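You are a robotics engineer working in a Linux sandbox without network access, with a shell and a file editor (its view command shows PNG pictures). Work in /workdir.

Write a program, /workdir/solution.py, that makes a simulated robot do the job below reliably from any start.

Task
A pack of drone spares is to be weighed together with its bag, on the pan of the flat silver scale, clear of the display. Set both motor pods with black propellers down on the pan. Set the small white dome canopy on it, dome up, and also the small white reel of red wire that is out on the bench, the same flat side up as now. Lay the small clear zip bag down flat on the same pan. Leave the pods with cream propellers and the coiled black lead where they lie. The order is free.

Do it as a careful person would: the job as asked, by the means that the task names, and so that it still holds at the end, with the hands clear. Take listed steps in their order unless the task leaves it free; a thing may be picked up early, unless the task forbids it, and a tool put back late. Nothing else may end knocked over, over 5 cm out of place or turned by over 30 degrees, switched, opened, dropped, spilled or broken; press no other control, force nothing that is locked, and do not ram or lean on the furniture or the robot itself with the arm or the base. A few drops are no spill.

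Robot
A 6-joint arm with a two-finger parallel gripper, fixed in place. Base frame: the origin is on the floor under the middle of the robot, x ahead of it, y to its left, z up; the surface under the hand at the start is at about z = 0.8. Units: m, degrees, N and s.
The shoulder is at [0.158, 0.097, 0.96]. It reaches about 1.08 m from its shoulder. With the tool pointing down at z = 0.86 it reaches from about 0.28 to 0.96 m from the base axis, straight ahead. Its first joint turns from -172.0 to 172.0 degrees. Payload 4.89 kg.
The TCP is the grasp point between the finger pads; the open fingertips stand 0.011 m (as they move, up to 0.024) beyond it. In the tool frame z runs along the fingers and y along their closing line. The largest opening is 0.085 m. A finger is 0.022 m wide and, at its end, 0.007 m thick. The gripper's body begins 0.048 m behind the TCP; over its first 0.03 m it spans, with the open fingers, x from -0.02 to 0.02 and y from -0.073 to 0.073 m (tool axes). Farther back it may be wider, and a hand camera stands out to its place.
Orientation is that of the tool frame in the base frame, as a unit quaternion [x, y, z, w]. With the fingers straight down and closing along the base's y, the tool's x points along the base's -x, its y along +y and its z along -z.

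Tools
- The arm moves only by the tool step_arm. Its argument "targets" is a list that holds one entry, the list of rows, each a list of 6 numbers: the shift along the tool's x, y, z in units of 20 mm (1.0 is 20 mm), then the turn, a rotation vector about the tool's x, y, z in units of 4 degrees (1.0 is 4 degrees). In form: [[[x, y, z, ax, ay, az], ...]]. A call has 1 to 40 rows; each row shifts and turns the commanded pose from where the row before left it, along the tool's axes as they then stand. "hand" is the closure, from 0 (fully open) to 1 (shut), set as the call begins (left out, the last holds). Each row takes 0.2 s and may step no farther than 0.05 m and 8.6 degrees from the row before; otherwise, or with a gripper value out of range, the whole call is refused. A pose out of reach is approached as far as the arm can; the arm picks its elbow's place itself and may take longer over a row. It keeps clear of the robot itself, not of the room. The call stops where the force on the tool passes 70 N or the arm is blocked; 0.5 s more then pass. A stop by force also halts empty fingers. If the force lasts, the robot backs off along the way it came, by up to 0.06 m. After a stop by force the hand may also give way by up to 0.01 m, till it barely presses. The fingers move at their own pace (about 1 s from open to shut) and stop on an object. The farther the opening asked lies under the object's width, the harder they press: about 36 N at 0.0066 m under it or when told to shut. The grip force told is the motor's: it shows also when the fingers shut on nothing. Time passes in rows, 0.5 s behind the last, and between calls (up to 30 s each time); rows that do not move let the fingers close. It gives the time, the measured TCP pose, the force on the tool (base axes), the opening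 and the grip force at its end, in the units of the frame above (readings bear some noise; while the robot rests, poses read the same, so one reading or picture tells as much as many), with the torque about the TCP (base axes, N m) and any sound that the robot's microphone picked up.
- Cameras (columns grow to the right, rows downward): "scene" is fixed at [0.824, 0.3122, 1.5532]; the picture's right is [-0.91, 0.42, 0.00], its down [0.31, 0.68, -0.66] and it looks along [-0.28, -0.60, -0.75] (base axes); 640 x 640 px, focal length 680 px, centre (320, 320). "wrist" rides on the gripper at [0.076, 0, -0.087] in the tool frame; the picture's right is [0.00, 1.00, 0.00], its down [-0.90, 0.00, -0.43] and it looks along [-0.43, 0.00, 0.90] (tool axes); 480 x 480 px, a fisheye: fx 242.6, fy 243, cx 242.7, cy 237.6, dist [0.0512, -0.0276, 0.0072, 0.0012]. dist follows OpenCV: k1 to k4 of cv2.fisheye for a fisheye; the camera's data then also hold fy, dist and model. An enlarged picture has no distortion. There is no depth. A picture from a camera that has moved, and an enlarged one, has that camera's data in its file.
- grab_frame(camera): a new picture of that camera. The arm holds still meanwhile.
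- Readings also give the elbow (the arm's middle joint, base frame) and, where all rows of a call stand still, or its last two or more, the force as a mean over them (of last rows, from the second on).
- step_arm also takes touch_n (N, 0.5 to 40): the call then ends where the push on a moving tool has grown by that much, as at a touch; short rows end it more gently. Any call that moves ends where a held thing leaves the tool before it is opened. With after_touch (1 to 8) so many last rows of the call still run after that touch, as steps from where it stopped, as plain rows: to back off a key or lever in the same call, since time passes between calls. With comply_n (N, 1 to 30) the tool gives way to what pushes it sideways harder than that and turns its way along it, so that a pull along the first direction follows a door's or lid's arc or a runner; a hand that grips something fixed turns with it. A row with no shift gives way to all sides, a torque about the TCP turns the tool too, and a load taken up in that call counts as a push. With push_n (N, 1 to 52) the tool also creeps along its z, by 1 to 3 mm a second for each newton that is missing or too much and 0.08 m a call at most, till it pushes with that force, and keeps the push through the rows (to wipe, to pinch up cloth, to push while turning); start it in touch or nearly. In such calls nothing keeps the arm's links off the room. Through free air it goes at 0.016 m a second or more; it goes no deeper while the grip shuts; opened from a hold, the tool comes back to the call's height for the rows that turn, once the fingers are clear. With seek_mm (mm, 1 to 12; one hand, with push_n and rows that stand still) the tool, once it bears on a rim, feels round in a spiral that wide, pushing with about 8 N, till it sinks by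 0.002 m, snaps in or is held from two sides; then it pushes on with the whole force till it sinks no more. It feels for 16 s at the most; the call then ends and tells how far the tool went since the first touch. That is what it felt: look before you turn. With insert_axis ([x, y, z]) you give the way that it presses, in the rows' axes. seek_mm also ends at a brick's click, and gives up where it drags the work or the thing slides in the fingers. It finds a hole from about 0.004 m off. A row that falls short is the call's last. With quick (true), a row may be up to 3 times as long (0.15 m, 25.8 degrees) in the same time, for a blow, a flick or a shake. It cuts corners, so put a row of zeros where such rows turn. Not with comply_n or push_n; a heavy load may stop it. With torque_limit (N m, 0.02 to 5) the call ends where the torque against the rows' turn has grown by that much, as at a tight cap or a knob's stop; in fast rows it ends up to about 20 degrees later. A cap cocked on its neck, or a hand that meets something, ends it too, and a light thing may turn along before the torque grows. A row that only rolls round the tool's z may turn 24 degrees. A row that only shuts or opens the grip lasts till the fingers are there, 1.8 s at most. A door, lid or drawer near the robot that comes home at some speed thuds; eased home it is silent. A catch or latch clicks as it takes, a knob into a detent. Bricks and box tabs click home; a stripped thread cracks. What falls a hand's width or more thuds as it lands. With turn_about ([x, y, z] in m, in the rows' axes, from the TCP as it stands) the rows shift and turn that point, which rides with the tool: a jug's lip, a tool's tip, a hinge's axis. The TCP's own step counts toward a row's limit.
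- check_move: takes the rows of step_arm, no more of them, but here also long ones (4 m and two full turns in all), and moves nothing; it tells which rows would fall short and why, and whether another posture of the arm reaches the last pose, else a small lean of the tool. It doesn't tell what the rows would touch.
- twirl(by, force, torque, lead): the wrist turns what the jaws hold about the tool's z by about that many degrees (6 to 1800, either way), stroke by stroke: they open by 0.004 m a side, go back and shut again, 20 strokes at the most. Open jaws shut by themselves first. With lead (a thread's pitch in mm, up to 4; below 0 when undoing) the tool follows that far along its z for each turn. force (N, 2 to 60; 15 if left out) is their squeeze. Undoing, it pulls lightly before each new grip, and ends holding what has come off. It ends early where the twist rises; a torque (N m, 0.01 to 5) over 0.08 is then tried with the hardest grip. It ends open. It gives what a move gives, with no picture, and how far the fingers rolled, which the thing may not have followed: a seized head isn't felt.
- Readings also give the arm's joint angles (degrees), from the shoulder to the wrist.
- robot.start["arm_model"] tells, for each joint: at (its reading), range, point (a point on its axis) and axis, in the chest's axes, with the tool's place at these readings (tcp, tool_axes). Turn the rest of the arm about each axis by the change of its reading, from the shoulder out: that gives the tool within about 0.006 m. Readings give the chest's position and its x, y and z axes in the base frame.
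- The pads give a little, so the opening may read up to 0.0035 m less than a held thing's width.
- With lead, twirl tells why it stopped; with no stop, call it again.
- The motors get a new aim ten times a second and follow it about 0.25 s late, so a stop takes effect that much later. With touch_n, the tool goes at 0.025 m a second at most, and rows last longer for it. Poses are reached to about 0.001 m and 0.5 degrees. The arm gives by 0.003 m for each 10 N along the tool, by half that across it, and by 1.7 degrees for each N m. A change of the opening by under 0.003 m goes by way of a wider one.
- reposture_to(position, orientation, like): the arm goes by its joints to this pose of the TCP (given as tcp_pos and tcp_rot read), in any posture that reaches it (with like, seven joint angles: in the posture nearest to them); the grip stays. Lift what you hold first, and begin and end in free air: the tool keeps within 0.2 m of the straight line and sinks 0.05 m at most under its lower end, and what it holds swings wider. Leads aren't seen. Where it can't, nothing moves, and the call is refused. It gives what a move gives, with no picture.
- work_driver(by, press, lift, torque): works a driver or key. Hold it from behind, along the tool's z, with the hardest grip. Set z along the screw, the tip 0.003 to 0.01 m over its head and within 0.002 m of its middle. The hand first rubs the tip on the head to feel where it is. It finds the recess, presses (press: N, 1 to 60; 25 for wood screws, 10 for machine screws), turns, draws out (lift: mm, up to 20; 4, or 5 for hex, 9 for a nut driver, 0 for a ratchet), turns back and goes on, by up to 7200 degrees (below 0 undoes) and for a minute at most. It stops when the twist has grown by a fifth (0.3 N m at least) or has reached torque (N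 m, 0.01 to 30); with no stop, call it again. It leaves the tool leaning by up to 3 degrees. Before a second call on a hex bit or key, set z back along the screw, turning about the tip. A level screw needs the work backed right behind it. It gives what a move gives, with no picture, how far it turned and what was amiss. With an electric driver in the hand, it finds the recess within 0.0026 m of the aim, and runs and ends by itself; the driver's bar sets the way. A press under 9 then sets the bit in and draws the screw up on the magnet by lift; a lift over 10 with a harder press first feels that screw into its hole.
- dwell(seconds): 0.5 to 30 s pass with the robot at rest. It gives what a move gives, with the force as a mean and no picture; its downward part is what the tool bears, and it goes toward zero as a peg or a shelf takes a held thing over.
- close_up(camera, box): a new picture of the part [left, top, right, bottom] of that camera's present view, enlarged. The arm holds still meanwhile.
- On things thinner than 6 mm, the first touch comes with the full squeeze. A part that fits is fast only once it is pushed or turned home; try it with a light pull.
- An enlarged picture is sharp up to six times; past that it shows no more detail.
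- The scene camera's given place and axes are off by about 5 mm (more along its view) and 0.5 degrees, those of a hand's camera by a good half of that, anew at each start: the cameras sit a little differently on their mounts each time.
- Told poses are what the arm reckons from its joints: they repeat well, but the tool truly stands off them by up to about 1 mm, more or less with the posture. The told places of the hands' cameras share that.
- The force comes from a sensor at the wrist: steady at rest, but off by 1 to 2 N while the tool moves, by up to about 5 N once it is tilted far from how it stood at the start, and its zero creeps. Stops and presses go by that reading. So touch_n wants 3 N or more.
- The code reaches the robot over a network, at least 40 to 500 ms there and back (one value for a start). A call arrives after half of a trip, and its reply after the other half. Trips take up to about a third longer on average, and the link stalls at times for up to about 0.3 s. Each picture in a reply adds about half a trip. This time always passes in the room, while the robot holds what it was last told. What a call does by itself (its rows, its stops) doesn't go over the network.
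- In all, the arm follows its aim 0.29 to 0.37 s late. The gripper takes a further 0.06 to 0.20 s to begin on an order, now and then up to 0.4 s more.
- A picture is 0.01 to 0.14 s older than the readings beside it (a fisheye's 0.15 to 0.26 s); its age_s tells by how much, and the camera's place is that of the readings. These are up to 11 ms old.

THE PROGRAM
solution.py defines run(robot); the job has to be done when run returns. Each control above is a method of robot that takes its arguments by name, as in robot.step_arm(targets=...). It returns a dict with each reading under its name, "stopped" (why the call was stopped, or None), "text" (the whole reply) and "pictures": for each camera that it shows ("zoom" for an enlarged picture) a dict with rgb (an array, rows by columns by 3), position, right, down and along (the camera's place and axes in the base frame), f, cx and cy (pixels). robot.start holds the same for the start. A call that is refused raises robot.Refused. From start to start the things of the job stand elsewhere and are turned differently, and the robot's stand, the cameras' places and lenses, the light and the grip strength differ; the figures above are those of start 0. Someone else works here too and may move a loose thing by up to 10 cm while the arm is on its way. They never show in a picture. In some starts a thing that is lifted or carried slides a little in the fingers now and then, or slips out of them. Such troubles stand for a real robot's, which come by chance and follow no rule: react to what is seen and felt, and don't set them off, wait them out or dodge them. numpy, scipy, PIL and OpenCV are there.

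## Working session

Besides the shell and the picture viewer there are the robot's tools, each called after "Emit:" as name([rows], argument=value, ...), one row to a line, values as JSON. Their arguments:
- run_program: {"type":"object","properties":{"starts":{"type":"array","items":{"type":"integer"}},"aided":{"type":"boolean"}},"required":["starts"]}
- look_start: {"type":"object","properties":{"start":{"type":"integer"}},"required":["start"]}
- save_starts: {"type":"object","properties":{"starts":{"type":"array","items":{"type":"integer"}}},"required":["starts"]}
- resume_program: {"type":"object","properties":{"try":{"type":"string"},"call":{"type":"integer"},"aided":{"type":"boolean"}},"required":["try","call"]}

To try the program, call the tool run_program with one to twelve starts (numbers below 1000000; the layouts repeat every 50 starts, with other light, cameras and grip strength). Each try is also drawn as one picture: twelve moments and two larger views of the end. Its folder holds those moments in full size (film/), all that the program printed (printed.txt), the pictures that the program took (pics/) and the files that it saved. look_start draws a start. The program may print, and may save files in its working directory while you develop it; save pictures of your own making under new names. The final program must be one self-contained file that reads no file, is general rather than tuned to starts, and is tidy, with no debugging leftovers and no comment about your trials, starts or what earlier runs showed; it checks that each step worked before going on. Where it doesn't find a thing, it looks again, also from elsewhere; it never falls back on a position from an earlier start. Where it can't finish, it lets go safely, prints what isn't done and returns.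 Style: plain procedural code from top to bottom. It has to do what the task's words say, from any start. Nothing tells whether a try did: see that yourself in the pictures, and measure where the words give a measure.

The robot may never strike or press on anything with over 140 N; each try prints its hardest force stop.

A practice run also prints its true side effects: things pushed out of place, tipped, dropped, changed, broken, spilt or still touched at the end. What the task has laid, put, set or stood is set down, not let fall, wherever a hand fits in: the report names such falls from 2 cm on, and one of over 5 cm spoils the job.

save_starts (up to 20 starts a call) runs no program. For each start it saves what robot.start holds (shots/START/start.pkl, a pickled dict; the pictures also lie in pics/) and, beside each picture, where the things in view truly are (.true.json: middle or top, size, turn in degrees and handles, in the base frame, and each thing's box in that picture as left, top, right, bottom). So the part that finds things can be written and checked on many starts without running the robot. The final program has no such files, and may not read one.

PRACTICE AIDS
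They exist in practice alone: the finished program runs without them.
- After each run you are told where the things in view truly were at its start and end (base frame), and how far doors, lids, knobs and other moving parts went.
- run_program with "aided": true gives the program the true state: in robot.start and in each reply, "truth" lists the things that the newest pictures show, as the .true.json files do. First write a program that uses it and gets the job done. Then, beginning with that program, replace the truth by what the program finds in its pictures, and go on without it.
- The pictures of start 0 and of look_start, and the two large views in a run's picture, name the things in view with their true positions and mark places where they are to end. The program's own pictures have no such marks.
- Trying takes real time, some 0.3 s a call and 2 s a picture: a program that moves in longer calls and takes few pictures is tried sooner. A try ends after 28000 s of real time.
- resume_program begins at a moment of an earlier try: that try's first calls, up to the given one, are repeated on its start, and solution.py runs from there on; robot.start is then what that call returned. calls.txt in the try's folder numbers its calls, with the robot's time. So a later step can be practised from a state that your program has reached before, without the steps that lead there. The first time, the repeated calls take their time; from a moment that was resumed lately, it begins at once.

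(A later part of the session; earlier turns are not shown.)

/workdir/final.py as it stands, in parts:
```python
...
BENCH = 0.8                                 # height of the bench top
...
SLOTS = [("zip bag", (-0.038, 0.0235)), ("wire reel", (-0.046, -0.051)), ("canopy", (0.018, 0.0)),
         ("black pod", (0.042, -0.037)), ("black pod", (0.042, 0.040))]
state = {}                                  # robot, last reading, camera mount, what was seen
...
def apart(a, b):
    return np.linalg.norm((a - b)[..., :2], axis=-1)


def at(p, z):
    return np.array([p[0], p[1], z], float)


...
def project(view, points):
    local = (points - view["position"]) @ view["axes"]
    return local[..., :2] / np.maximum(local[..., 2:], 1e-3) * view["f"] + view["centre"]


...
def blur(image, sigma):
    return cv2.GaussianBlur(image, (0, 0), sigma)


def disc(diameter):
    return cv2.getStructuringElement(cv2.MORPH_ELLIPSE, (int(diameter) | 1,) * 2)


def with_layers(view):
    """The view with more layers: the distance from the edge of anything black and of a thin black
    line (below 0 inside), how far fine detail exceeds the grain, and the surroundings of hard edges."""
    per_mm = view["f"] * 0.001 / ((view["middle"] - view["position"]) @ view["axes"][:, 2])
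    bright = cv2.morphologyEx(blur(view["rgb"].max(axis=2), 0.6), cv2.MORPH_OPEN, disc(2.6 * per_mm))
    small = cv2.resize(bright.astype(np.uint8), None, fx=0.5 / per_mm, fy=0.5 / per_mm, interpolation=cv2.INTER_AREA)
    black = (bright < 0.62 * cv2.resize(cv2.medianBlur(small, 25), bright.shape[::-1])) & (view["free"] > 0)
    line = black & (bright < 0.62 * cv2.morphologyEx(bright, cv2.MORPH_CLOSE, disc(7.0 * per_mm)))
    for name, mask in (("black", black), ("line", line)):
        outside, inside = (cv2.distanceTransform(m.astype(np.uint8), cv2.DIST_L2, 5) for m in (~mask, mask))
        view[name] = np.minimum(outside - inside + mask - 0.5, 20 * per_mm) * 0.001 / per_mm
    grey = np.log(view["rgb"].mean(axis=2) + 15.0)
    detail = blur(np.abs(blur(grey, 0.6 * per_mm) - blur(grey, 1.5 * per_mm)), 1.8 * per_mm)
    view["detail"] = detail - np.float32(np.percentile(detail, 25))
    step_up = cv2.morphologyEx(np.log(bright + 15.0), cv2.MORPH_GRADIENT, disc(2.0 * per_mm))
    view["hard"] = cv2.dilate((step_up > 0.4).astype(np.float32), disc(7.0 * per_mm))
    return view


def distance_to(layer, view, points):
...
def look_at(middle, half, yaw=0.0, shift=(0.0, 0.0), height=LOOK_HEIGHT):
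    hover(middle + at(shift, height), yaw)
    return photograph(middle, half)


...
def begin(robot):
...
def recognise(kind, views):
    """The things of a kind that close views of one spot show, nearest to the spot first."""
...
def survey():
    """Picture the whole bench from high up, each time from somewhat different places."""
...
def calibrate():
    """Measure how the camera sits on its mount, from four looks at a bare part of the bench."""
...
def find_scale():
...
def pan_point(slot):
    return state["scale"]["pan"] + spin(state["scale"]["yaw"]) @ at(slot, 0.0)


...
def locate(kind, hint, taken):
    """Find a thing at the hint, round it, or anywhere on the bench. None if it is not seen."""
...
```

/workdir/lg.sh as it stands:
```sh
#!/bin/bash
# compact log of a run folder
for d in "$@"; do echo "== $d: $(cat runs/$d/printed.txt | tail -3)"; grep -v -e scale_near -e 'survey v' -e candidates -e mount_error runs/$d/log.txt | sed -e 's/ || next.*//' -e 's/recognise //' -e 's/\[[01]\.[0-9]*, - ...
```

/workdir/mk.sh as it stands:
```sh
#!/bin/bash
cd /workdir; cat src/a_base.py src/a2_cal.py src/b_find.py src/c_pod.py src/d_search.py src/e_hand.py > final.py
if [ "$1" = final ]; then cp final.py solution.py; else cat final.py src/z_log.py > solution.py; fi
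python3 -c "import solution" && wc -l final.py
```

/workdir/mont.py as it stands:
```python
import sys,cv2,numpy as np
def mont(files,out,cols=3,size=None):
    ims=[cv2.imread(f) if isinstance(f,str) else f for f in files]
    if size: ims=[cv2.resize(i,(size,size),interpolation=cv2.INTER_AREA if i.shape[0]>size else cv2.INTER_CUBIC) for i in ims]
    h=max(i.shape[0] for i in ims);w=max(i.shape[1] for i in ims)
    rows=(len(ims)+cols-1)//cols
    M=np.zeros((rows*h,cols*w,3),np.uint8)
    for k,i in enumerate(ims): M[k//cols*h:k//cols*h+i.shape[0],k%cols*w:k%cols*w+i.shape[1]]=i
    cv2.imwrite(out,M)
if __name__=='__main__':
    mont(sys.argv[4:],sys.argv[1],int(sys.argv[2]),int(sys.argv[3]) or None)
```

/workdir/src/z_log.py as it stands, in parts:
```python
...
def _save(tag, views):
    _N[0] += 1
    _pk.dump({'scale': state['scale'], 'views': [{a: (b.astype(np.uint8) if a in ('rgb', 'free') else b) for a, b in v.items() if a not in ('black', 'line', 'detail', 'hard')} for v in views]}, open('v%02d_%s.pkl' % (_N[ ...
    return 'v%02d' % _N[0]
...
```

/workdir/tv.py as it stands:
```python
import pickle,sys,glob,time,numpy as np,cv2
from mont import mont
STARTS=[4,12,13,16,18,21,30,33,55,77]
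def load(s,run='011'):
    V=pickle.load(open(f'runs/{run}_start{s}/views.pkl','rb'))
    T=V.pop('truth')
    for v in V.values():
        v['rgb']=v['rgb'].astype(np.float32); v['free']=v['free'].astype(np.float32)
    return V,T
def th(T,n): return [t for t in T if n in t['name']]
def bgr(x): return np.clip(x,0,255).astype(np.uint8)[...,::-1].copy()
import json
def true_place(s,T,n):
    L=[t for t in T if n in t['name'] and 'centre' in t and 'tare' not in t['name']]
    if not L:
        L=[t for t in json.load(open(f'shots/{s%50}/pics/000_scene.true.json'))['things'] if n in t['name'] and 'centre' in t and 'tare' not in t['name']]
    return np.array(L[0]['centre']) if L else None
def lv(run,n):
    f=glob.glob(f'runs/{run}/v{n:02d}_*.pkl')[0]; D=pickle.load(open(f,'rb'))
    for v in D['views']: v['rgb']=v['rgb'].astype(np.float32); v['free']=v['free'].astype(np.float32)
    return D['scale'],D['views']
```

Emit:
run_program(starts=[0,1,2,3,4,5,6,13])

```text
start 0: the program ran to its end; ended at 375 s after 211 calls; force stops 0; side effects: none; picture: runs/015_start0/film.png
truly, at the start (base frame, m): black anticlockwise motor pod middle [0.842, -0.026, 0.818], turned 178.0 degrees; bench scale pan top [0.578, -0.2, 0.818], turned -90.0 degrees; black anticlockwise motor pod middle [0.789, 0.016, 0.821], turned 87.0 degrees; drone canopy middle [0.818, -0.089, 0.809], turned -90.0 degrees; wire reel middle [0.551, -0.471, 0.811], turned 58.0 degrees; zip bag middle [0.567, -0.016, 0.804], its own corners [[0.522, 0.017, 0.805], [0.516, -0.041, 0.806], [0.61, -0.05, 0.804], [0.615, 0.008, 0.805]], 100% lying open; bench scale tare button middle [0.474, -0.255, 0.819], slid to -0.0 (shut 0.0, open 0.002); bench scale middle [0.56, -0.2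, 0.809], turned -90.0 degrees; arm card middle [0.732, -0.174, 0.801], turned -88.0 degrees; throttle dial middle [0.8, -0.37, 0.852], turned to 0.0 degrees (shut 0.0, open 120.0); flight cell middle [0.718, -0.496, 0.804], turned -7.0 degrees; thrust stand middle [0.83, -0.33, 0.846], turned -90.0 degrees; micro plug middle [0.678, -0.044, 0.802], turned -93.0 degrees; thrust stand switch middle [0.866, -0.282, 0.841], turned to 0.0 degrees (shut 0.0, open 24.0); charging lead middle [0.707, -0.03, 0.801]; flight cell middle [0.71, -0.552, 0.804], turned 6.0 degrees
truly, at the end (base frame, m): black anticlockwise motor pod middle [0.629, -0.244, 0.836], turned -85.0 degrees; bench scale pan top [0.578, -0.2, 0.818], turned -90.0 degrees; black anticlockwise motor pod middle [0.624, -0.171, 0.839], turned 50.0 degrees; drone canopy middle [0.598, -0.2, 0.827], turned -38.0 degrees; wire reel middle [0.532, -0.251, 0.829], turned 138.0 degrees; zip bag middle [0.544, -0.176, 0.825], its own corners [[0.506, -0.217, 0.82], [0.563, -0.228, 0.822], [0.58, -0.136, 0.83], [0.527, -0.132, 0.83]], 98% lying open; bench scale tare button middle [0.474, -0.255, 0.819], slid to -0.0 (shut 0.0, open 0.002); bench scale middle [0.56, -0.2, 0.809], turned -90.0 degrees; propeller middle [0.645, -0.235, 0.823], turned to -0.3 degrees (shut 0.0, open 360.0); propeller middle [0.641, -0.159, 0.823], turned to -0.3 degrees (shut 0.0, open 360.0); arm card middle [0.732, -0.174, 0.801], turned -88.0 degrees; micro plug middle [0.678, -0.044, 0.802], turned -93.0 degrees; throttle dial middle [0.8, -0.37, 0.852], turned to 0.0 degrees (shut 0.0, open 120.0); charging lead middle [0.707, -0.03, 0.801]; USB plug middle [0.718, -0.026, 0.803], turned -124.0 degrees; thrust stand middle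 [0.83, -0.33, 0.846], turned -90.0 degrees
truly, parts that move: bench scale tare button slides from 0 (shut) to 2 (open) mm: -0 at the start, -0 to -0 on the way, -0 at the end; throttle dial turns from 0 (shut) to 120 (open) degrees: 0 at the start, 0 to 0 on the way, 0 at the end; thrust stand switch turns from 0 (shut) to 24 (open) degrees: 0 at the start, 0 to 0 on the way, 0 at the end; propeller turns from 0 (shut) to 360 (open) degrees: 0 at the start, -0.3 to 0 on the way, -0.3 at the end; guide cover turns from 0 (shut) to 178 (open) degrees: -0 at the start, -0 to -0 on the way, -0 at the end; propeller turns from 0 (shut) to 360 (open) degrees: 0 at the start, 0 to 0 on the way, 0 at the end; propeller turns from 0 (shut) to 360 (open) degrees: 1.3 at the start, 1.3 to 1.3 on the way, 1.3 at the end; propeller turns from 0 (shut) to 360 (open) degrees: 0 at the start, 0 to 0 on the way, 0 at the end
All five things are on the pan.

start 1: the program ran to its end; ended at 540 s after 251 calls; force stops 0; side effects: none; picture: runs/015_start1/film.png
truly, at the start (base frame, m): black anticlockwise motor pod middle [0.942, -0.076, 0.818], turned 178.0 degrees; bench scale pan top [0.678, -0.25, 0.818], turned -90.0 degrees; black anticlockwise motor pod middle [0.889, -0.034, 0.821], turned 87.0 degrees; drone canopy middle [0.918, -0.139, 0.809], turned -90.0 degrees; wire reel middle [0.612, -0.392, 0.811], turned -9.0 degrees; zip bag middle [0.667, -0.066, 0.804], its own corners [[0.622, -0.033, 0.805], [0.616, -0.091, 0.806], [0.71, -0.1, 0.804], [0.715, -0.042, 0.805]], 100% lying open; bench scale tare button middle [0.574, -0.305, 0.819], slid to -0.0 (shut 0.0, open 0.002); bench scale middle [0.66, -0.25, 0.809], turned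 -90.0 degrees
truly, at the end (base frame, m): black anticlockwise motor pod middle [0.719, -0.297, 0.836], turned -87.0 degrees; bench scale pan top [0.678, -0.25, 0.818], turned -90.0 degrees; black anticlockwise motor pod middle [0.723, -0.221, 0.839], turned 51.0 degrees; drone canopy middle [0.693, -0.251, 0.827], turned -21.0 degrees; wire reel middle [0.63, -0.301, 0.829], turned 80.0 degrees; zip bag middle [0.633, -0.233, 0.825], its own corners [[0.613, -0.182, 0.83], [0.655, -0.198, 0.836], [0.653, -0.28, 0.833], [0.613, -0.249, 0.824]], 85% lying open; bench scale tare button middle [0.574, -0.305, 0.819], slid to -0.0 (shut 0.0, open 0.002); bench scale middle [0.66, -0.25, 0.809], turned -90.0 degrees; propeller middle [0.736, -0.289, 0.823], turned to 0.8 degrees (shut 0.0, open 360.0); propeller middle [0.74, -0.209, 0.823], turned to -0.6 degrees (shut 0.0, open 360.0); arm card middle [0.832, -0.224, 0.801], turned -88.0 degrees
truly, parts that move: bench scale tare button slides from 0 (shut) to 2 (open) mm: -0 at the start, -0 to -0 on the way, -0 at the end; guide cover turns from 0 (shut) to 178 (open) degrees: -0 at the start, -0 to -0 on the way, -0 at the end; propeller turns from 0 (shut) to 360 (open) degrees: 1.3 at the start, 0 to 1.3 on the way, 0.8 at the end; propeller turns from 0 (shut) to 360 (open) degrees: 0 at the start, 0 to 0 on the way, 0 at the end; propeller turns from 0 (shut) to 360 (open) degrees: 1.3 at the start, 1.3 to 1.3 on the way, 1.3 at the end; throttle dial turns from 0 (shut) to 120 (open) degrees: 0 at the start, 0 to 0 on the way, 0 at the end; charger mode slider slides from 0 (shut) to 32 (open) mm: 0 at the start, 0 to 0 on the way, 0 at the end; thrust stand switch turns from 0 (shut) to 24 (open) degrees: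 0 at the start, 0 to 0 on the way, 0 at the end
All five things are on the pan.

start 2: the program ran to its end; ended at 392 s after 212 calls; force stops 0; side effects: none; picture: runs/015_start2/film.png
truly, at the start (base frame, m): black anticlockwise motor pod middle [0.892, -0.126, 0.818], turned 178.0 degrees; bench scale pan top [0.628, -0.3, 0.818], turned -90.0 degrees; black anticlockwise motor pod middle [0.839, -0.084, 0.821], turned 87.0 degrees; drone canopy middle [0.868, -0.189, 0.809], turned -90.0 degrees; wire reel middle [0.566, -0.557, 0.811], turned 162.0 degrees; zip bag middle [0.616, -0.116, 0.804], its own corners [[0.572, -0.083, 0.805], [0.566, -0.141, 0.806], [0.66, -0.15, 0.804], [0.665, -0.092, 0.805]], 100% lying open; bench scale tare button middle [0.524, -0.355, 0.819], slid to -0.0 (shut 0.0, open 0.002); bench scale middle [0.61, -0.3, 0.809], turned -90.0 degrees
truly, at the end (base frame, m): black anticlockwise motor pod middle [0.668, -0.345, 0.836], turned -86.0 degrees; bench scale pan top [0.628, -0.3, 0.818], turned -90.0 degrees; black anticlockwise motor pod middle [0.673, -0.272, 0.839], turned 51.0 degrees; drone canopy middle [0.642, -0.302, 0.827], turned -8.0 degrees; wire reel middle [0.58, -0.354, 0.829], turned 102.0 degrees; zip bag middle [0.589, -0.269, 0.823], its own corners [[0.561, -0.316, 0.821], [0.618, -0.315, 0.833], [0.615, -0.221, 0.822], [0.567, -0.23, 0.819]], 94% lying open; bench scale tare button middle [0.524, -0.355, 0.819], slid to -0.0 (shut 0.0, open 0.002); bench scale middle [0.61, -0.3, 0.809], turned -90.0 degrees; propeller middle [0.69, -0.26, 0.823], turned to -0.4 degrees (shut 0.0, open 360.0); propeller middle [0.684, -0.337, 0.823], turned to 0.4 degrees (shut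 0.0, open 360.0); micro plug middle [0.728, -0.144, 0.802], turned -93.0 degrees; arm card middle [0.781, -0.275, 0.801], turned -88.0 degrees; charging lead middle [0.757, -0.13, 0.801]; USB plug middle [0.768, -0.126, 0.803], turned -124.0 degrees; white clockwise motor pod middle [0.828, -0.148, 0.816], turned -63.0 degrees
truly, parts that move: bench scale tare button slides from 0 (shut) to 2 (open) mm: -0 at the start, -0 to -0 on the way, -0 at the end; guide cover turns from 0 (shut) to 178 (open) degrees: -0 at the start, -0 to -0 on the way, -0 at the end; propeller turns from 0 (shut) to 360 (open) degrees: 0 at the start, 0 to 0 on the way, 0 at the end; propeller turns from 0 (shut) to 360 (open) degrees: 1.3 at the start, 1.3 to 1.3 on the way, 1.3 at the end; propeller turns from 0 (shut) to 360 (open) degrees: 0 at the start, 0 to 0 on the way, 0 at the end; throttle dial turns from 0 (shut) to 120 (open) degrees: 0 at the start, 0 to 0 on the way, 0 at the end; thrust stand switch turns from 0 (shut) to 24 (open) degrees: 0 at the start, 0 to 0 on the way, 0 at the end; charger mode slider slides from 0 (shut) to 32 (open) mm: 0 at the start, 0 to 0 on the way, 0 at the end
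All five things are on the pan.

start 3: the program ran to its end; ended at 447 s after 262 calls; force stops 0; side effects: none; picture: runs/015_start3/film.png
truly, at the start (base frame, m): black anticlockwise motor pod middle [0.842, -0.026, 0.818], turned 178.0 degrees; bench scale pan top [0.578, -0.2, 0.818], turned -90.0 degrees; black anticlockwise motor pod middle [0.789, 0.016, 0.821], turned 87.0 degrees; drone canopy middle [0.818, -0.089, 0.809], turned -90.0 degrees; wire reel middle [0.577, -0.555, 0.811], turned -29.0 degrees; zip bag middle [0.567, -0.016, 0.804], its own corners [[0.522, 0.017, 0.805], [0.516, -0.041, 0.806], [0.61, -0.05, 0.804], [0.615, 0.008, 0.805]], 100% lying open; arm card middle [0.697, 0.084, 0.804], turned 177.0 degrees; flight hub middle [0.75, 0.3, 0.809], turned -90.0 degrees; guide cover middle [0.76, 0.091, 0.803], turned to -0.0 degrees (shut 0.0, open 178.0); build guide middle [0.76, 0.091, 0.802], turned -86.0 degrees
truly, at the end (base frame, m): black anticlockwise motor pod middle [0.623, -0.245, 0.836], turned -86.0 degrees; bench scale pan top [0.578, -0.2, 0.818], turned -90.0 degrees; black anticlockwise motor pod middle [0.624, -0.173, 0.839], turned 52.0 degrees; drone canopy middle [0.6, -0.198, 0.827], turned -20.0 degrees; wire reel middle [0.533, -0.249, 0.829], turned -119.0 degrees; zip bag middle [0.535, -0.181, 0.824], its own corners [[0.507, -0.134, 0.829], [0.554, -0.145, 0.834], [0.566, -0.224, 0.825], [0.515, -0.212, 0.827]], 85% lying open; bench scale tare button middle [0.474, -0.255, 0.819], slid to -0.0 (shut 0.0, open 0.002); bench scale middle [0.56, -0.2, 0.809], turned -90.0 degrees; propeller middle [0.64, -0.236, 0.823], turned to 0.1 degrees (shut 0.0, open 360.0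); propeller middle [0.641, -0.16, 0.823], turned to -0.0 degrees (shut 0.0, open 360.0); arm card middle [0.732, -0.174, 0.801], turned -88.0 degrees; throttle dial middle [0.8, -0.37, 0.852], turned to 0.0 degrees (shut 0.0, open 120.0); charging lead middle [0.707, -0.03, 0.801]; USB plug middle [0.718, -0.026, 0.803], turned -124.0 degrees; thrust stand middle [0.83, -0.33, 0.846], turned -90.0 degrees; flight cell middle [0.718, -0.496, 0.804], turned -7.0 degrees
truly, parts that move: guide cover turns from 0 (shut) to 178 (open) degrees: -0 at the start, -0 to -0 on the way, -0 at the end; bench scale tare button slides from 0 (shut) to 2 (open) mm: -0 at the start, -0 to -0 on the way, -0 at the end; propeller turns from 0 (shut) to 360 (open) degrees: 1.3 at the start, 0 to 1.3 on the way, -0 at the end; propeller turns from 0 (shut) to 360 (open) degrees: 0 at the start, 0 to 0 on the way, 0 at the end; propeller turns from 0 (shut) to 360 (open) degrees: 1.3 at the start, 1.3 to 1.3 on the way, 1.3 at the end; propeller turns from 0 (shut) to 360 (open) degrees: 0 at the start, 0 to 0 on the way, 0 at the end; propeller turns from 0 (shut) to 360 (open) degrees: 0 at the start, 0 to 0 on the way, 0 at the end; charger mode slider slides from 0 (shut) to 32 (open) mm: 0 at the start, 0 to 0 on the way, 0 at the end
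All five things are on the pan.

start 4: the program ran to its end; ended at 420 s after 218 calls; force stops 0; side effects: none; picture: runs/015_start4/film.png
truly, at the start (base frame, m): black anticlockwise motor pod middle [0.942, -0.076, 0.818], turned 178.0 degrees; bench scale pan top [0.678, -0.25, 0.818], turned -90.0 degrees; black anticlockwise motor pod middle [0.889, -0.034, 0.821], turned 87.0 degrees; drone canopy middle [1.02, -0.04, 0.809], turned 95.0 degrees; wire reel middle [0.681, -0.388, 0.811], turned -163.0 degrees; zip bag middle [0.666, -0.067, 0.804], its own corners [[0.622, -0.033, 0.805], [0.616, -0.091, 0.806], [0.71, -0.1, 0.804], [0.715, -0.042, 0.805]], 100% lying open; bench scale tare button middle [0.574, -0.305, 0.819], slid to -0.0 (shut 0.0, open 0.002); bench scale middle [0.66, -0.25, 0.809], turned -90.0 degrees
truly, at the end (base frame, m): black anticlockwise motor pod middle [0.72, -0.294, 0.836], turned -86.0 degrees; bench scale pan top [0.678, -0.25, 0.818], turned -90.0 degrees; black anticlockwise motor pod middle [0.723, -0.222, 0.839], turned 51.0 degrees; drone canopy middle [0.696, -0.251, 0.827], turned 96.0 degrees; wire reel middle [0.63, -0.303, 0.829], turned 126.0 degrees; zip bag middle [0.641, -0.227, 0.825], its own corners [[0.611, -0.273, 0.824], [0.668, -0.274, 0.835], [0.669, -0.18, 0.824], [0.62, -0.186, 0.818]], 95% lying open; bench scale tare button middle [0.574, -0.305, 0.819], slid to -0.0 (shut 0.0, open 0.002); bench scale middle [0.66, -0.25, 0.809], turned -90.0 degrees; propeller middle [0.737, -0.286, 0.823], turned to 0.0 degrees (shut 0.0, open 360.0); propeller middle [0.739, -0.21, 0.823], turned to -0.0 degrees (shut 0.0, open 360.0); micro plug middle [0.778, -0.094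, 0.802], turned -93.0 degrees; arm card middle [0.831, -0.225, 0.801], turned -88.0 degrees
truly, parts that move: bench scale tare button slides from 0 (shut) to 2 (open) mm: -0 at the start, -0 to -0 on the way, -0 at the end; guide cover turns from 0 (shut) to 178 (open) degrees: -0 at the start, -0 to -0 on the way, -0 at the end; propeller turns from 0 (shut) to 360 (open) degrees: 0 at the start, 0 to 0 on the way, 0 at the end; propeller turns from 0 (shut) to 360 (open) degrees: 0 at the start, 0 to 0 on the way, 0 at the end; propeller turns from 0 (shut) to 360 (open) degrees: 1.3 at the start, 1.3 to 2 on the way, 2 at the end; throttle dial turns from 0 (shut) to 120 (open) degrees: 0 at the start, 0 to 0 on the way, 0 at the end; charger mode slider slides from 0 (shut) to 32 (open) mm: 0 at the start, 0 to 0 on the way, 0 at the end; charger start key slides from 0 (shut) to 2 (open) mm: -0 at the start, -0 to -0 on the way, -0 at the end
All five things are on the pan.

start 5: the program ran to its end; ended at 541 s after 294 calls; force stops 0; side effects: wire reel tipped; picture: runs/015_start5/film.png
truly, at the start (base frame, m): black anticlockwise motor pod middle [0.892, -0.076, 0.818], turned 178.0 degrees; bench scale pan top [0.628, -0.25, 0.818], turned -90.0 degrees; black anticlockwise motor pod middle [0.839, -0.034, 0.821], turned 87.0 degrees; drone canopy middle [0.868, -0.139, 0.809], turned -90.0 degrees; wire reel middle [0.505, -0.507, 0.811], turned 0.0 degrees; zip bag middle [0.617, -0.066, 0.804], its own corners [[0.572, -0.033, 0.805], [0.566, -0.091, 0.806], [0.66, -0.1, 0.804], [0.665, -0.042, 0.805]], 100% lying open; arm card middle [0.747, 0.034, 0.804], turned 177.0 degrees
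truly, at the end (base frame, m): black anticlockwise motor pod middle [0.675, -0.293, 0.836], turned -85.0 degrees; bench scale pan top [0.628, -0.25, 0.818], turned -90.0 degrees; black anticlockwise motor pod middle [0.674, -0.222, 0.839], turned 51.0 degrees; drone canopy middle [0.647, -0.249, 0.827], turned 1.0 degrees; wire reel middle [0.583, -0.301, 0.829], turned -61.0 degrees; zip bag middle [0.588, -0.226, 0.822], its own corners [[0.56, -0.178, 0.822], [0.618, -0.179, 0.82], [0.616, -0.273, 0.821], [0.563, -0.268, 0.826]], 99% lying open; bench scale tare button middle [0.524, -0.305, 0.819], slid to -0.0 (shut 0.0, open 0.002); bench scale middle [0.61, -0.25, 0.809], turned -90.0 degrees; propeller middle [0.691, -0.284, 0.823], turned to 0.0 degrees (shut 0.0, open 360.0); propeller middle [0.691, -0.209, 0.823], turned to -0.4 degrees (shut 0.0, open 360.0); arm card middle [0.782, -0.224, 0.801], turned -88.0 degrees; charging lead middle [0.757, -0.08, 0.801]; USB plug middle [0.768, -0.076, 0.803], turned -124.0 degrees
truly, parts that move: bench scale tare button slides from 0 (shut) to 2 (open) mm: -0 at the start, -0 to -0 on the way, -0 at the end; guide cover turns from 0 (shut) to 178 (open) degrees: -0 at the start, -0 to -0 on the way, -0 at the end; propeller turns from 0 (shut) to 360 (open) degrees: 1.3 at the start, 0 to 1.3 on the way, 0 at the end; propeller turns from 0 (shut) to 360 (open) degrees: 0 at the start, 0 to 0 on the way, 0 at the end; propeller turns from 0 (shut) to 360 (open) degrees: 1.3 at the start, 1.3 to 1.3 on the way, 1.3 at the end; propeller turns from 0 (shut) to 360 (open) degrees: 0 at the start, 0 to 0 on the way, 0 at the end; throttle dial turns from 0 (shut) to 120 (open) degrees: 0 at the start, 0 to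 0 on the way, 0 at the end; charger mode slider slides from 0 (shut) to 32 (open) mm: 0 at the start, 0 to 0 on the way, 0 at the end
All five things are on the pan.

start 6: the program ran to its end; ended at 359 s after 222 calls; force stops 0; side effects: none; picture: runs/015_start6/film.png
truly, at the start (base frame, m): black anticlockwise motor pod middle [0.942, -0.026, 0.818], turned 178.0 degrees; bench scale pan top [0.678, -0.2, 0.818], turned -90.0 degrees; black anticlockwise motor pod middle [0.889, 0.016, 0.821], turned 87.0 degrees; drone canopy middle [0.918, -0.089, 0.809], turned -90.0 degrees; wire reel middle [0.604, -0.381, 0.811], turned -24.0 degrees; zip bag middle [0.667, -0.016, 0.804], its own corners [[0.622, 0.017, 0.805], [0.616, -0.041, 0.806], [0.71, -0.05, 0.804], [0.715, 0.008, 0.805]], 100% lying open; bench scale middle [0.66, -0.2, 0.809], turned -90.0 degrees; bench scale tare button middle [0.574, -0.255, 0.819], slid to -0.0 (shut 0.0, open 0.002); charging lead middle [0.807, -0.03, 0.801]; USB plug middle [0.818, -0.026, 0.803], turned -124.0 degrees; arm card middle [0.797, 0.084, 0.804], turned 177.0 degrees; arm card middle [0.832, -0.174, 0.801], turned -88.0 degrees; white clockwise motor pod middle [0.878, -0.048, 0.816], turned -63.0 degrees
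truly, at the end (base frame, m): black anticlockwise motor pod middle [0.725, -0.244, 0.836], turned -86.0 degrees; bench scale pan top [0.678, -0.2, 0.818], turned -90.0 degrees; black anticlockwise motor pod middle [0.724, -0.173, 0.839], turned 52.0 degrees; drone canopy middle [0.698, -0.199, 0.827], turned -20.0 degrees; wire reel middle [0.633, -0.251, 0.829], turned 56.0 degrees; zip bag middle [0.638, -0.176, 0.822], its own corners [[0.609, -0.128, 0.822], [0.668, -0.129, 0.82], [0.666, -0.223, 0.821], [0.612, -0.22, 0.822]], 100% lying open; bench scale tare button middle [0.574, -0.255, 0.819], slid to -0.0 (shut 0.0, open 0.002); bench scale middle [0.66, -0.2, 0.809], turned -90.0 degrees; propeller middle [0.741, -0.235, 0.823], turned to 0.0 degrees (shut 0.0, open 360.0); propeller middle [0.74, -0.161, 0.823], turned to -0.4 degrees (shut 0.0, open 360.0)
truly, parts that move: bench scale tare button slides from 0 (shut) to 2 (open) mm: -0 at the start, -0 to -0 on the way, -0 at the end; guide cover turns from 0 (shut) to 178 (open) degrees: -0 at the start, -0 to -0 on the way, -0 at the end; propeller turns from 0 (shut) to 360 (open) degrees: 1.3 at the start, 0 to 1.3 on the way, 0 at the end; propeller turns from 0 (shut) to 360 (open) degrees: 0 at the start, 0 to 0 on the way, 0 at the end; propeller turns from 0 (shut) to 360 (open) degrees: 1.3 at the start, 1.3 to 1.3 on the way, 1.3 at the end; charger mode slider slides from 0 (shut) to 32 (open) mm: 0 at the start, 0 to 0 on the way, 0 at the end; throttle dial turns from 0 (shut) to 120 (open) degrees: 0 at the start, 0 to 0 on the way, 0 at the end; thrust stand switch turns from 0 (shut) to 24 (open) degrees: 0 at the start, 0 to 0 on the way, 0 at the end
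All five things are on the pan.

start 13: the program ran to its end; ended at 362 s after 204 calls; force stops 0; side effects: none; picture: runs/015_start13/film.png
truly, at the start (base frame, m): black anticlockwise motor pod middle [0.892, -0.076, 0.818], turned 178.0 degrees; bench scale pan top [0.628, -0.25, 0.818], turned -90.0 degrees; black anticlockwise motor pod middle [0.839, -0.034, 0.821], turned 87.0 degrees; drone canopy middle [0.965, -0.107, 0.809], turned -94.0 degrees; wire reel middle [0.582, -0.546, 0.811], turned -152.0 degrees; zip bag middle [0.616, -0.066, 0.804], its own corners [[0.572, -0.033, 0.805], [0.566, -0.091, 0.806], [0.66, -0.1, 0.804], [0.665, -0.042, 0.805]], 100% lying open; arm card middle [0.747, 0.034, 0.804], turned 177.0 degrees; guide cover middle [0.81, 0.04, 0.803], turned to -0.0 degrees (shut 0.0, open 178.0); charging lead middle [0.757, -0.08, 0.801]; build guide middle [0.81, 0.04, 0.802], turned -86.0 degrees; USB plug middle [0.768, -0.076, 0.803], turned -124.0 degrees; parts list middle [0.815, 0.039, 0.8], its own corners [[0.737, 0.087, 0.8], [0.744, -0.02, 0.8], [0.894, -0.01, 0.8], [0.886, 0.098, 0.8]], 100% lying open; arm card middle [0.841, 0.031, 0.806], turned 180.0 degrees; arm card middle [0.847, 0.041, 0.804], turned -180.0 degrees; white clockwise motor pod middle [0.828, -0.098, 0.816], turned -63.0 degrees; propeller middle [0.851, -0.016, 0.806], turned to 1.3 degrees (shut 0.0, open 360.0)
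truly, at the end (base frame, m): black anticlockwise motor pod middle [0.672, -0.296, 0.836], turned -86.0 degrees; bench scale pan top [0.628, -0.25, 0.818], turned -90.0 degrees; black anticlockwise motor pod middle [0.671, -0.223, 0.839], turned 51.0 degrees; drone canopy middle [0.645, -0.25, 0.827], turned -94.0 degrees; wire reel middle [0.581, -0.303, 0.829], turned -63.0 degrees; zip bag middle [0.585, -0.225, 0.824], its own corners [[0.551, -0.27, 0.82], [0.609, -0.275, 0.823], [0.617, -0.182, 0.829], [0.56, -0.183, 0.83]], 98% lying open; bench scale tare button middle [0.524, -0.305, 0.819], slid to -0.0 (shut 0.0, open 0.002); bench scale middle [0.61, -0.25, 0.809], turned -90.0 degrees; propeller middle [0.687, -0.21, 0.823], turned to 0.1 degrees (shut 0.0, open 360.0); propeller middle [0.689, -0.287, 0.823], turned to 0.0 degrees (shut 0.0, open 360.0); arm card middle [0.781, -0.225, 0.801], turned -88.0 degrees; charging lead middle [0.757, -0.08, 0.801]; USB plug middle [0.768, -0.076, 0.803], turned -124.0 degrees
truly, parts that move: guide cover turns from 0 (shut) to 178 (open) degrees: -0 at the start, -0 to -0 on the way, -0 at the end; propeller turns from 0 (shut) to 360 (open) degrees: 1.3 at the start, 0 to 1.3 on the way, 0 at the end; bench scale tare button slides from 0 (shut) to 2 (open) mm: -0 at the start, -0 to -0 on the way, -0 at the end; propeller turns from 0 (shut) to 360 (open) degrees: 0 at the start, 0 to 0 on the way, 0 at the end; propeller turns from 0 (shut) to 360 (open) degrees: 1.3 at the start, 1.3 to 1.3 on the way, 1.3 at the end; propeller turns from 0 (shut) to 360 (open) degrees: 0 at the start, 0 to 0 on the way, 0 at the end; throttle dial turns from 0 (shut) to 120 (open) degrees: 0 at the start, 0 to 0 on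 the way, 0 at the end; charger mode slider slides from 0 (shut) to 32 (open) mm: 0 at the start, 0 to 0 on the way, 0 at the end
All five things are on the pan.
```

```bash
cd /workdir && ./lg.sh 015_start1 015_start3 015_start5 015_start6 | cut -c1-420
```

```text
== 015_start1: All five things are on the pan.

[ 67.2] v02 zip bag: fit 0.66 like 0.96 pan [-13, 184] yaw -5.7 /  yaw -51 lean 0 turn 95 / f 9.2 / pinch gap 0.0017 grip 1 / f 5.3 / carry gap 0.0017 grip 2
[124.0] v03 zip bag: 
[141.9] v04 zip bag: fit 0.47 like 0.91 pan [-76, 96] yaw -33.6 /  yaw 11 lean 0 turn -57 / f 9.2 / f 9.2 / f 9.2 / pinch gap 0.0011 grip 20 / f 5.2 / carry gap 0.0011 grip 20
[215.7] v05 zip bag: fit 0.51 like 0.88 pan [-43, 19] yaw 79.9
[236.9] v06 wire reel: fit 0.96 like 1.00 pan [-63, -143] /  yaw 0 lean 0 turn 89 / f 3.3 / close_on gap 0.0431 grip 20 / f 5.3 / carry gap 0.0431 grip 19
[286.1] v07 wire reel: fit 0.96 like 1.00 pan [-47, -52]
[304.8] v08 canopy: fit 0.97 like 1.00 pan [240, 114] /  yaw -70 lean 0 turn 70 / f 3.6 / close_on gap 0.0468 grip 17 / f 4.8 / carry gap 0.0468 grip 18
[352.5] v09 canopy: fit 0.95 like 1.00 pan [16, -1]
[370.3] v10 black pod: fit 0.78 like 0.97 pan [271, 179] hd -96 up [0.79, -0.61, -0.11] /  yaw -6 lean 6 turn 96 / nf 1.0 / close_on gap 0.0031 grip 16 / f 4.1 / carry gap 0.0031 grip 16
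[416.1] v11 black pod: fit 0.83 like 0.97 pan [39, -39] hd -1 up [0.78, -0.62, -0.1]
[433.6] v12 black pod: fit 0.79 like 0.98 pan [205, 227] hd 18 up [0.74, -0.67, -0.03] /  yaw -72 lean 2 turn -18 / nf -0.5 / close_on gap 0.0031 grip 15 / f 3.2 / carry gap 0.0028 grip 16
[479.9] v13 black pod: fit 0.78 like 0.97 pan [42, 40] hd 0 up [0.77, -0.63, -0.1]
[497.2] v14 zip bag: fit 0.44 like 0.88 pan [-44, 17] yaw 79.7
[508.9] v15 wire reel: fit 0.96 like 1.00 pan [-47, -52]
[517.7] v16 canopy: fit 0.95 like 1.00 pan [16, -1]
[526.9] v17 black pod: fit 0.83 like 0.97 pan [39, -39] hd -1 up [0.78, -0.62, -0.08]
[535.6] v18 black pod: fit 0.81 like 0.96 pan [41, 41] hd 0 up [0.78, -0.63, -0.09]
== 015_start3: All five things are on the pan.

[ 47.6] v02 zip bag: fit 0.69 like 0.96 pan [-12, 184] yaw -5.3 /  yaw -50 lean 0 turn 95 / f 9.2 / pinch gap 0.0011 grip 3 / f 5.1 / carry False gap 0.0004 grip 0
[ 89.5] v03 zip bag: 
[103.3] v04 zip bag: fit 0.44 like 0.87 pan [-62, 107] yaw -53.6 /  yaw -9 lean 0 turn -36 / f 9.3 / f 9.2 / f 8.9 / pinch gap 0.0011 grip 39 / f 5.2 / carry gap 0.0008 grip 39
[170.1] v05 zip bag: fit 0.47 like 0.95 pan [-30, 24] yaw -75.5
[188.2] v06 wire reel: fit 0.97 like 1.00 pan [0, -354] /  yaw 0 lean 0 turn -90 / f 3.2 / close_on gap 0.0431 grip 38 / f 5.1 / carry gap 0.0431 grip 38
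[227.2] v07 wire reel: fit 0.97 like 1.00 pan [-44, -48]
[242.3] v08 canopy: fit 0.98 like 1.00 pan [241, 112] /  yaw -70 lean 0 turn 70 / f 3.7 / close_on gap 0.0467 grip 33 / f 4.9 / carry gap 0.0467 grip 32
[280.0] v09 canopy: fit 0.94 like 1.00 pan [22, 3]
[293.8] v10 black pod: fit 0.78 like 0.96 pan [273, 175] hd -98 up [0.78, -0.62, -0.08] /  yaw -8 lean 5 turn 98 / nf -0.2 / close_on gap 0.0029 grip 34 / f 3.8 / carry gap 0.0029 grip 34
[330.5] v11 black pod: fit 0.77 like 0.93 pan [42, -37] hd -0 up [0.78, -0.62, -0.12]
[344.7] v12 black pod: fit 0.74 like 1.00 pan [204, 228] hd 17 up [0.74, -0.67, -0.04] /  yaw -73 lean 2 turn -17 / nf -1.2 / close_on gap 0.0032 grip 34 / f 3.8 / carry gap 0.0029 grip 34
[383.2] v13 black pod: fit 0.76 like 0.97 pan [43, 39] hd 1 up [0.78, -0.62, -0.09]
[396.5] v14 zip bag: fit 0.36 like 0.76 pan [-31, 31] yaw -86.3 / f 4.5 / slide_bag done
[419.0] v15 zip bag: fit 0.44 like 0.91 pan [-42, 21] yaw -88.3
[427.6] v16 wire reel: fit 0.97 like 1.00 pan [-45, -49]
[433.4] v17 canopy: fit 0.94 like 1.00 pan [22, 2]
[439.1] v18 black pod: fit 0.79 like 0.93 pan [42, -36] hd -1 up [0.77, -0.63, -0.09]
[444.6] v19 black pod: fit 0.73 like 0.97 pan [42, 39] hd 1 up [0.77, -0.64, -0.08]
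== 015_start5: All five things are on the pan.

[ 58.7] v02 zip bag: fit 0.68 like 0.97 pan [-12, 184] yaw -5.4 /  yaw -50 lean 0 turn 95 / f 9.2 / pinch gap 0.0012 grip 25 / carry False gap 0.0000 grip 25
[ 90.2] v03 zip bag: 
[106.5] v04 zip bag: fit 0.59 like 0.84 pan [-23, 28] yaw -49.0 / f 4.6 / slide_bag done
[134.3] v05 zip bag: fit 0.56 like 0.88 pan [-39, 23] yaw -90.0
[154.2] v06 wire reel: fit 0.98 like 1.00 pan [-122, -257] /  yaw 30 lean 0 turn 60 / f 3.5 / close_on False gap 0.0357 grip 1
[184.3] v07 wire reel: fit 0.80 like 1.00 pan [-124, -321]
[191.5] v08 wire reel: fit 0.98 like 1.00 pan [-124, -321] /  yaw 30 lean 0 turn 60 / f 3.5 / close_on gap 0.0435 grip 25 / step STOPPED stopped in row 13: the held thing left the tool;  at [0.5815, -0.2988, 0.881] gap 0.0345 / carry False gap 0.0345 grip 0
[225.4] v09 wire reel: 
[237.5] v10 wire reel: fit 0.97 like 1.00 pan [-70, -153] /  yaw 0 lean 0 turn 90 / f 3.4 / close_on gap 0.0432 grip 25 / step STOPPED stopped in row 9: the held thing left the tool;  at [0.5713, -0.3435, 0.8799] gap 0.0348 / carry False gap 0.0348 grip 0
[269.6] v11 wire reel: fit 0.98 like 1.00 pan [-70, -117]
[276.7] v12 wire reel: fit 0.98 like 1.00 pan [-70, -117] /  yaw 80 lean 0 turn 10 / f 3.4 / close_on gap 0.0432 grip 25 / f 6.0 / carry gap 0.0432 grip 25
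[319.9] v13 wire reel: fit 0.97 like 1.00 pan [-44, -51]
[335.5] v14 canopy: fit 0.97 like 1.00 pan [241, 112] /  yaw -80 lean 0 turn 80 / f 3.6 / close_on gap 0.0465 grip 21 / f 6.1 / carry gap 0.0447 grip 25
[378.4] v15 canopy: fit 0.94 like 1.00 pan [21, 2]
[395.7] v16 black pod: fit 0.74 like 0.93 pan [271, 177] hd -96 up [0.78, -0.61, -0.1] /  yaw -6 lean 6 turn 96 / nf -0.6 / close_on gap 0.0033 grip 20 / f 6.1 / carry gap 0.0033 grip 21
[438.1] v17 black pod: fit 0.76 like 0.93 pan [43, -35] hd -0 up [0.77, -0.63, -0.09]
[454.7] v18 black pod: fit 0.76 like 0.91 pan [204, 228] hd 18 up [0.75, -0.66, -0.03] /  yaw -72 lean 1 turn -18 / nf 0.5 / close_on gap 0.0033 grip 21 / f 4.4 / carry gap 0.0033 grip 21
[494.6] v19 black pod: fit 0.71 like 0.97 pan [42, 40] hd -0 up [0.77, -0.63, -0.1]
[508.2] v20 zip bag: fit 0.47 like 0.91 pan [-40, 25] yaw 88.7
[517.3] v21 wire reel: fit 0.96 like 1.00 pan [-45, -51]
[524.3] v22 canopy: fit 0.93 like 1.00 pan [20, 2]
[531.3] v23 black pod: fit 0.76 like 0.93 pan [44, -34] hd -0 up [0.77, -0.64, -0.07]
[537.8] v24 black pod: fit 0.71 like 0.97 pan [43, 40] hd -1 up [0.78, -0.62, -0.09]
== 015_start6: All five things are on the pan.

[ 47.5] v02 zip bag: fit 0.69 like 0.98 pan [-12, 184] yaw -5.3 /  yaw -50 lean 0 turn 95 / f 9.0 / pinch gap 0.0008 grip 23 / step STOPPED stopped in row 14: the held thing left the tool;  at [0.6577, -0.1971, 0.9272] gap 0.0000 / carry False gap 0.0000 grip 18
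[ 74.1] v03 zip bag: 
[ 86.6] v04 zip bag: fit 0.55 like 0.88 pan [12, 48] yaw -35.3 / f 4.4 / slide_bag done
[111.4] v05 zip bag: fit 0.58 like 0.86 pan [-39, 25] yaw -90.1
[129.3] v06 wire reel: fit 0.98 like 1.00 pan [-74, -181] /  yaw 10 lean 0 turn 80 / f 3.5 / close_on gap 0.0436 grip 23 / f 5.0 / carry gap 0.0436 grip 22
[166.8] v07 wire reel: fit 0.97 like 1.00 pan [-45, -50]
[180.1] v08 canopy: fit 0.98 like 1.00 pan [241, 112] /  yaw -70 lean 0 turn 70 / f 3.6 / close_on gap 0.0467 grip 20 / f 5.0 / carry gap 0.0467 grip 20
[216.2] v09 canopy: fit 0.96 like 1.00 pan [20, 2]
[230.6] v10 black pod: fit 0.76 like 0.96 pan [272, 177] hd -97 up [0.78, -0.62, -0.11] /  yaw -7 lean 6 turn 97 / nf -0.2 / close_on gap 0.0032 grip 18 / f 3.8 / carry gap 0.0032 grip 18
[268.0] v11 black pod: fit 0.75 like 0.93 pan [44, -35] hd -1 up [0.76, -0.64, -0.07]
[283.2] v12 black pod: fit 0.77 like 0.93 pan [204, 227] hd 19 up [0.74, -0.67, -0.04] /  yaw -71 lean 2 turn -19 / nf -0.8 / close_on gap 0.0032 grip 19 / f 4.3 / carry gap 0.0032 grip 18
[320.7] v13 black pod: fit 0.71 like 0.97 pan [42, 39] hd 1 up [0.78, -0.63, -0.08]
[332.1] v14 zip bag: fit 0.49 like 0.92 pan [-40, 25] yaw 89.7
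[340.1] v15 wire reel: fit 0.97 like 1.00 pan [-45, -50]
[345.6] v16 canopy: fit 0.95 like 1.00 pan [20, 2]
[350.8] v17 black pod: fit 0.75 like 0.90 pan [44, -35] hd -1 up [0.77, -0.63, -0.08]
[355.9] v18 black pod: fit 0.71 like 0.97 pan [42, 39] hd 0 up [0.76, -0.64, -0.09]
```

```bash
cd /workdir && cat > t15.py <<'E'
from tv import *
from final import *
ims=[]
for r,n in (('015_start5',6),('015_start5',8),('015_start5',10),('015_start5',12),('015_start5',13)):
    sc,V=lv(r,n); state['scale']=sc; V=[with_layers(v) for v in V]
    t=recognise('wire reel',V)[0]
    for v in V:
        c=project(v,t['place']-[0,0,.008]); h=int(v['f']*.032/np.linalg.norm(t['place']-v['position'])*1.15)
        im=cv2.getRectSubPix(bgr(v['rgb']),(2*h,2*h),tuple(map(float,c))); ims.append(cv2.resize(im,(270,270),interpolation=cv2.INTER_CUBIC))
ims=[ims[3*j+i] for i in range(3) for j in range(5)]
mont(ims,'v/a.png',5)
E
python3 t15.py
```

```text
(no output)
```

View /workdir/v/a.png

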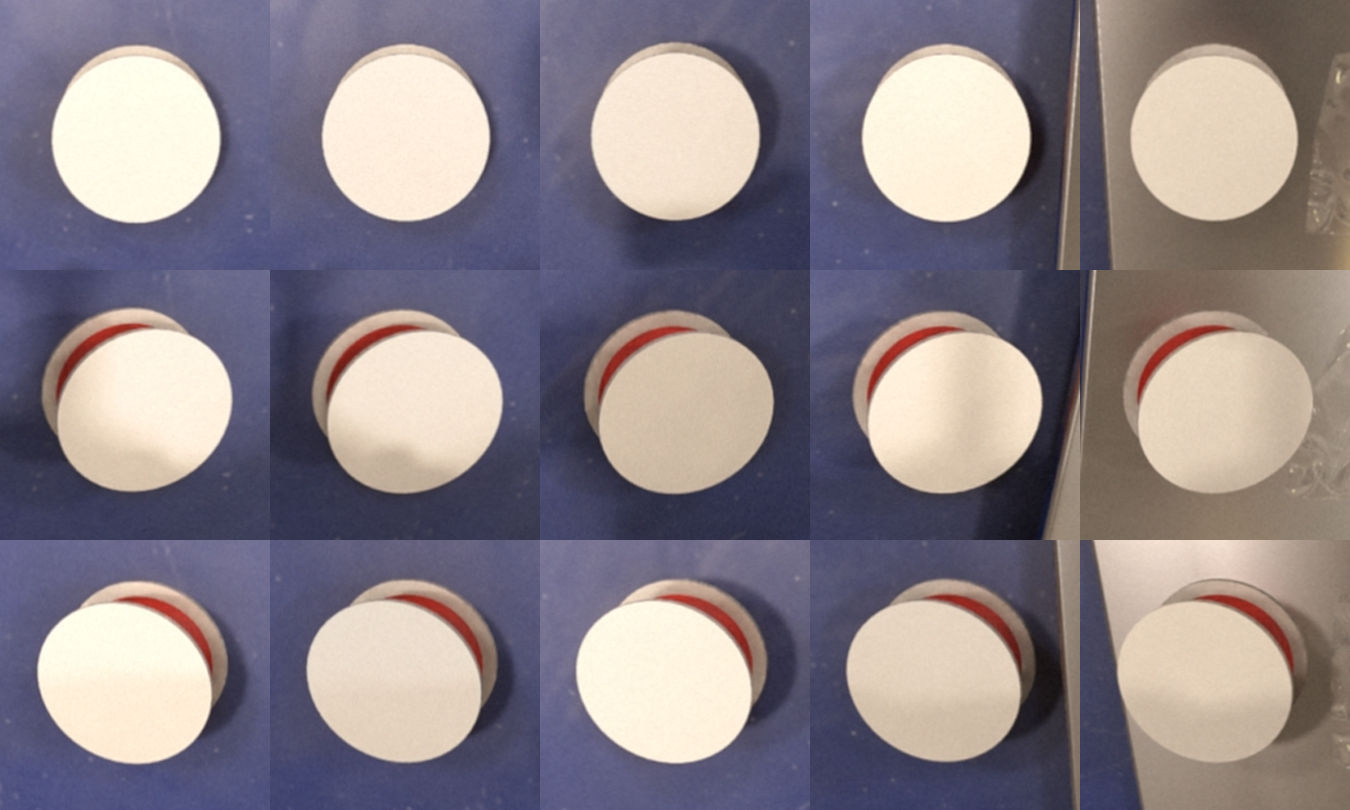

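```bash
cd /workdir
python3 - <<'E'
p='src/a_base.py'; s=open(p).read()
s=s.replace('''    view["hard"] = cv2.dilate((step_up > 0.4).astype(np.float32), disc(7.0 * per_mm))
''','''    view["hard"] = cv2.dilate((step_up > 0.4).astype(np.float32), disc(7.0 * per_mm))
    slope = np.hypot(*np.gradient(blur(np.log(view["rgb"] + 15.0), 1.5), axis=(0, 1))).max(axis=2)
    view["edges"] = cv2.dilate((slope > 0.05).astype(np.float32), disc(3.0 * per_mm))
''')
open(p,'w').write(s)
p='src/z_log.py'; s=open(p).read()
s=s.replace("'detail', 'hard')","'detail', 'hard', 'edges')")
open(p,'w').write(s)
E
./mk.sh
cat > x2.py <<'E'

def way_views(start, goal):
    stops = np.linspace(start, goal, int(apart(start, goal) / 0.12) + 2)
    views = []
    for number, stop in enumerate(stops):
        for side in (-1, 1) if number % 2 else (1, -1):
            views.append(look_at(stop, 0.15, 0.0, (0.05 + 0.06 * side * (-1) ** number, 0.11 * side), 0.18))
    return views
def run(robot):
    begin(robot); survey(); calibrate(); find_scale()
    for n in (1, 2):
        kind, slot = SLOTS[n]
        thing = locate(kind, None, [])
        print(kind, _save('way', thing['views'] + way_views(at(thing['place'], BENCH), at(pan_point(slot), BENCH))))
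E
cat final.py src/z_log.py x2.py > solution.py; python3 - <<'E'
import json,glob,numpy as np
for s in range(40):
    try: T=json.load(open(f'/workdir/shots/{s}/pics/000_scene.true.json'))['things']
    except: continue
    g=lambda n,k='centre':[np.array(t[k]) for t in T if n in t['name']]
    p=g('scale pan','top'); c=g('canopy'); r=g('wire reel')
    if p: print(s, p[0][:2], c and np.round((c[0]-p[0])[:2]*1000), r and np.round((r[0]-p[0])[:2]*1000), end=' ; ')
E
```

```text
971 final.py
0 [ 0.578 -0.2  ] [240. 111.] [ -27. -271.] ; 1 [ 0.678 -0.25 ] [240. 111.] [ -66. -142.] ; 2 [ 0.628 -0.3  ] [240. 111.] [ -62. -257.] ; 3 [ 0.578 -0.2  ] [240. 111.] [  -1. -355.] ; 4 [ 0.678 -0.25 ] [342. 210.] [   3. -138.] ; 5 [ 0.628 -0.25 ] [240. 111.] [-123. -257.] ; 6 [ 0.678 -0.2  ] [240. 111.] [ -74. -181.] ; 7 [ 0.628 -0.2  ] [240. 111.] [  -4. -305.] ; 8 [ 0.578 -0.2  ] [240. 111.] [  -2. -207.] ; 9 [ 0.628 -0.2  ] [240. 111.] [  40. -211.] ; 10 [ 0.578 -0.3  ] [240. 111.] [  46. -319.] ; 11 [ 0.578 -0.3  ] [240. 111.] [ -79. -373.] ; 12 [ 0.578 -0.3  ] [240. 111.] [ -61. -202.] ; 13 [ 0.628 -0.25 ] [337. 143.] [ -46. -296.] ; 14 [ 0.628 -0.25 ] [240. 111.] [  57. -180.] ; 15 [ 0.628 -0.25 ] [240. 111.] [  41. -312.] ; 16 [ 0.678 -0.25 ] [240. 111.] [-131. -170.] ; 17 [ 0.628 -0.25 ] [240. 111.] [  30. -331.] ; 18 [ 0.578 -0.25 ] [340. 128.] [   7. -226.] ; 19 [ 0.628 -0.3  ] [240. 111.] [-137. -339.] ; 20 [ 0.628 -0.25 ] [240. 111.] [ -51. -307.] ; 21 [ 0.628 -0.25 ] [240. 111.] [  10. -159.] ; 22 [ 0.578 -0.2  ] [240. 111.] [-119. -205.] ; 23 [ 0.628 -0.2  ] [240. 111.] [-119. -338.] ; 24 [ 0.578 -0.25 ] [240. 111.] [-106. -377.] ; 25 [ 0.628 -0.25 ] [240. 111.] [-111. -292.] ; 26 [ 0.628 -0.25 ] [240. 111.] [-147. -222.] ; 27 [ 0.578 -0.25 ] [240. 111.] [-143. -171.] ;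 28 [ 0.628 -0.3  ] [240. 111.] [  53. -289.] ; 29 [ 0.678 -0.2  ] [240. 111.] [ -91. -185.] ; 30 [ 0.678 -0.3  ] [ 66. 142.] [ -32. -333.] ; 31 [ 0.628 -0.3  ] [240. 111.] [  58. -322.] ; 32 [ 0.628 -0.25 ] [240. 111.] [   4. -232.] ; 33 [ 0.678 -0.25 ] [240. 111.] [ -53. -340.] ; 34 [ 0.628 -0.3  ] [240. 111.] [ -31. -192.] ; 35 [ 0.678 -0.3  ] [240. 111.] [-101. -304.] ; 36 [ 0.678 -0.3  ] [240. 111.] [-155. -140.] ; 37 [ 0.678 -0.2  ] [240. 111.] [ -20. -236.] ; 38 [ 0.628 -0.25 ] [240. 111.] [ -15. -314.] ; 39 [ 0.628 -0.25 ] [240. 111.] [  46. -325.] ; 
```

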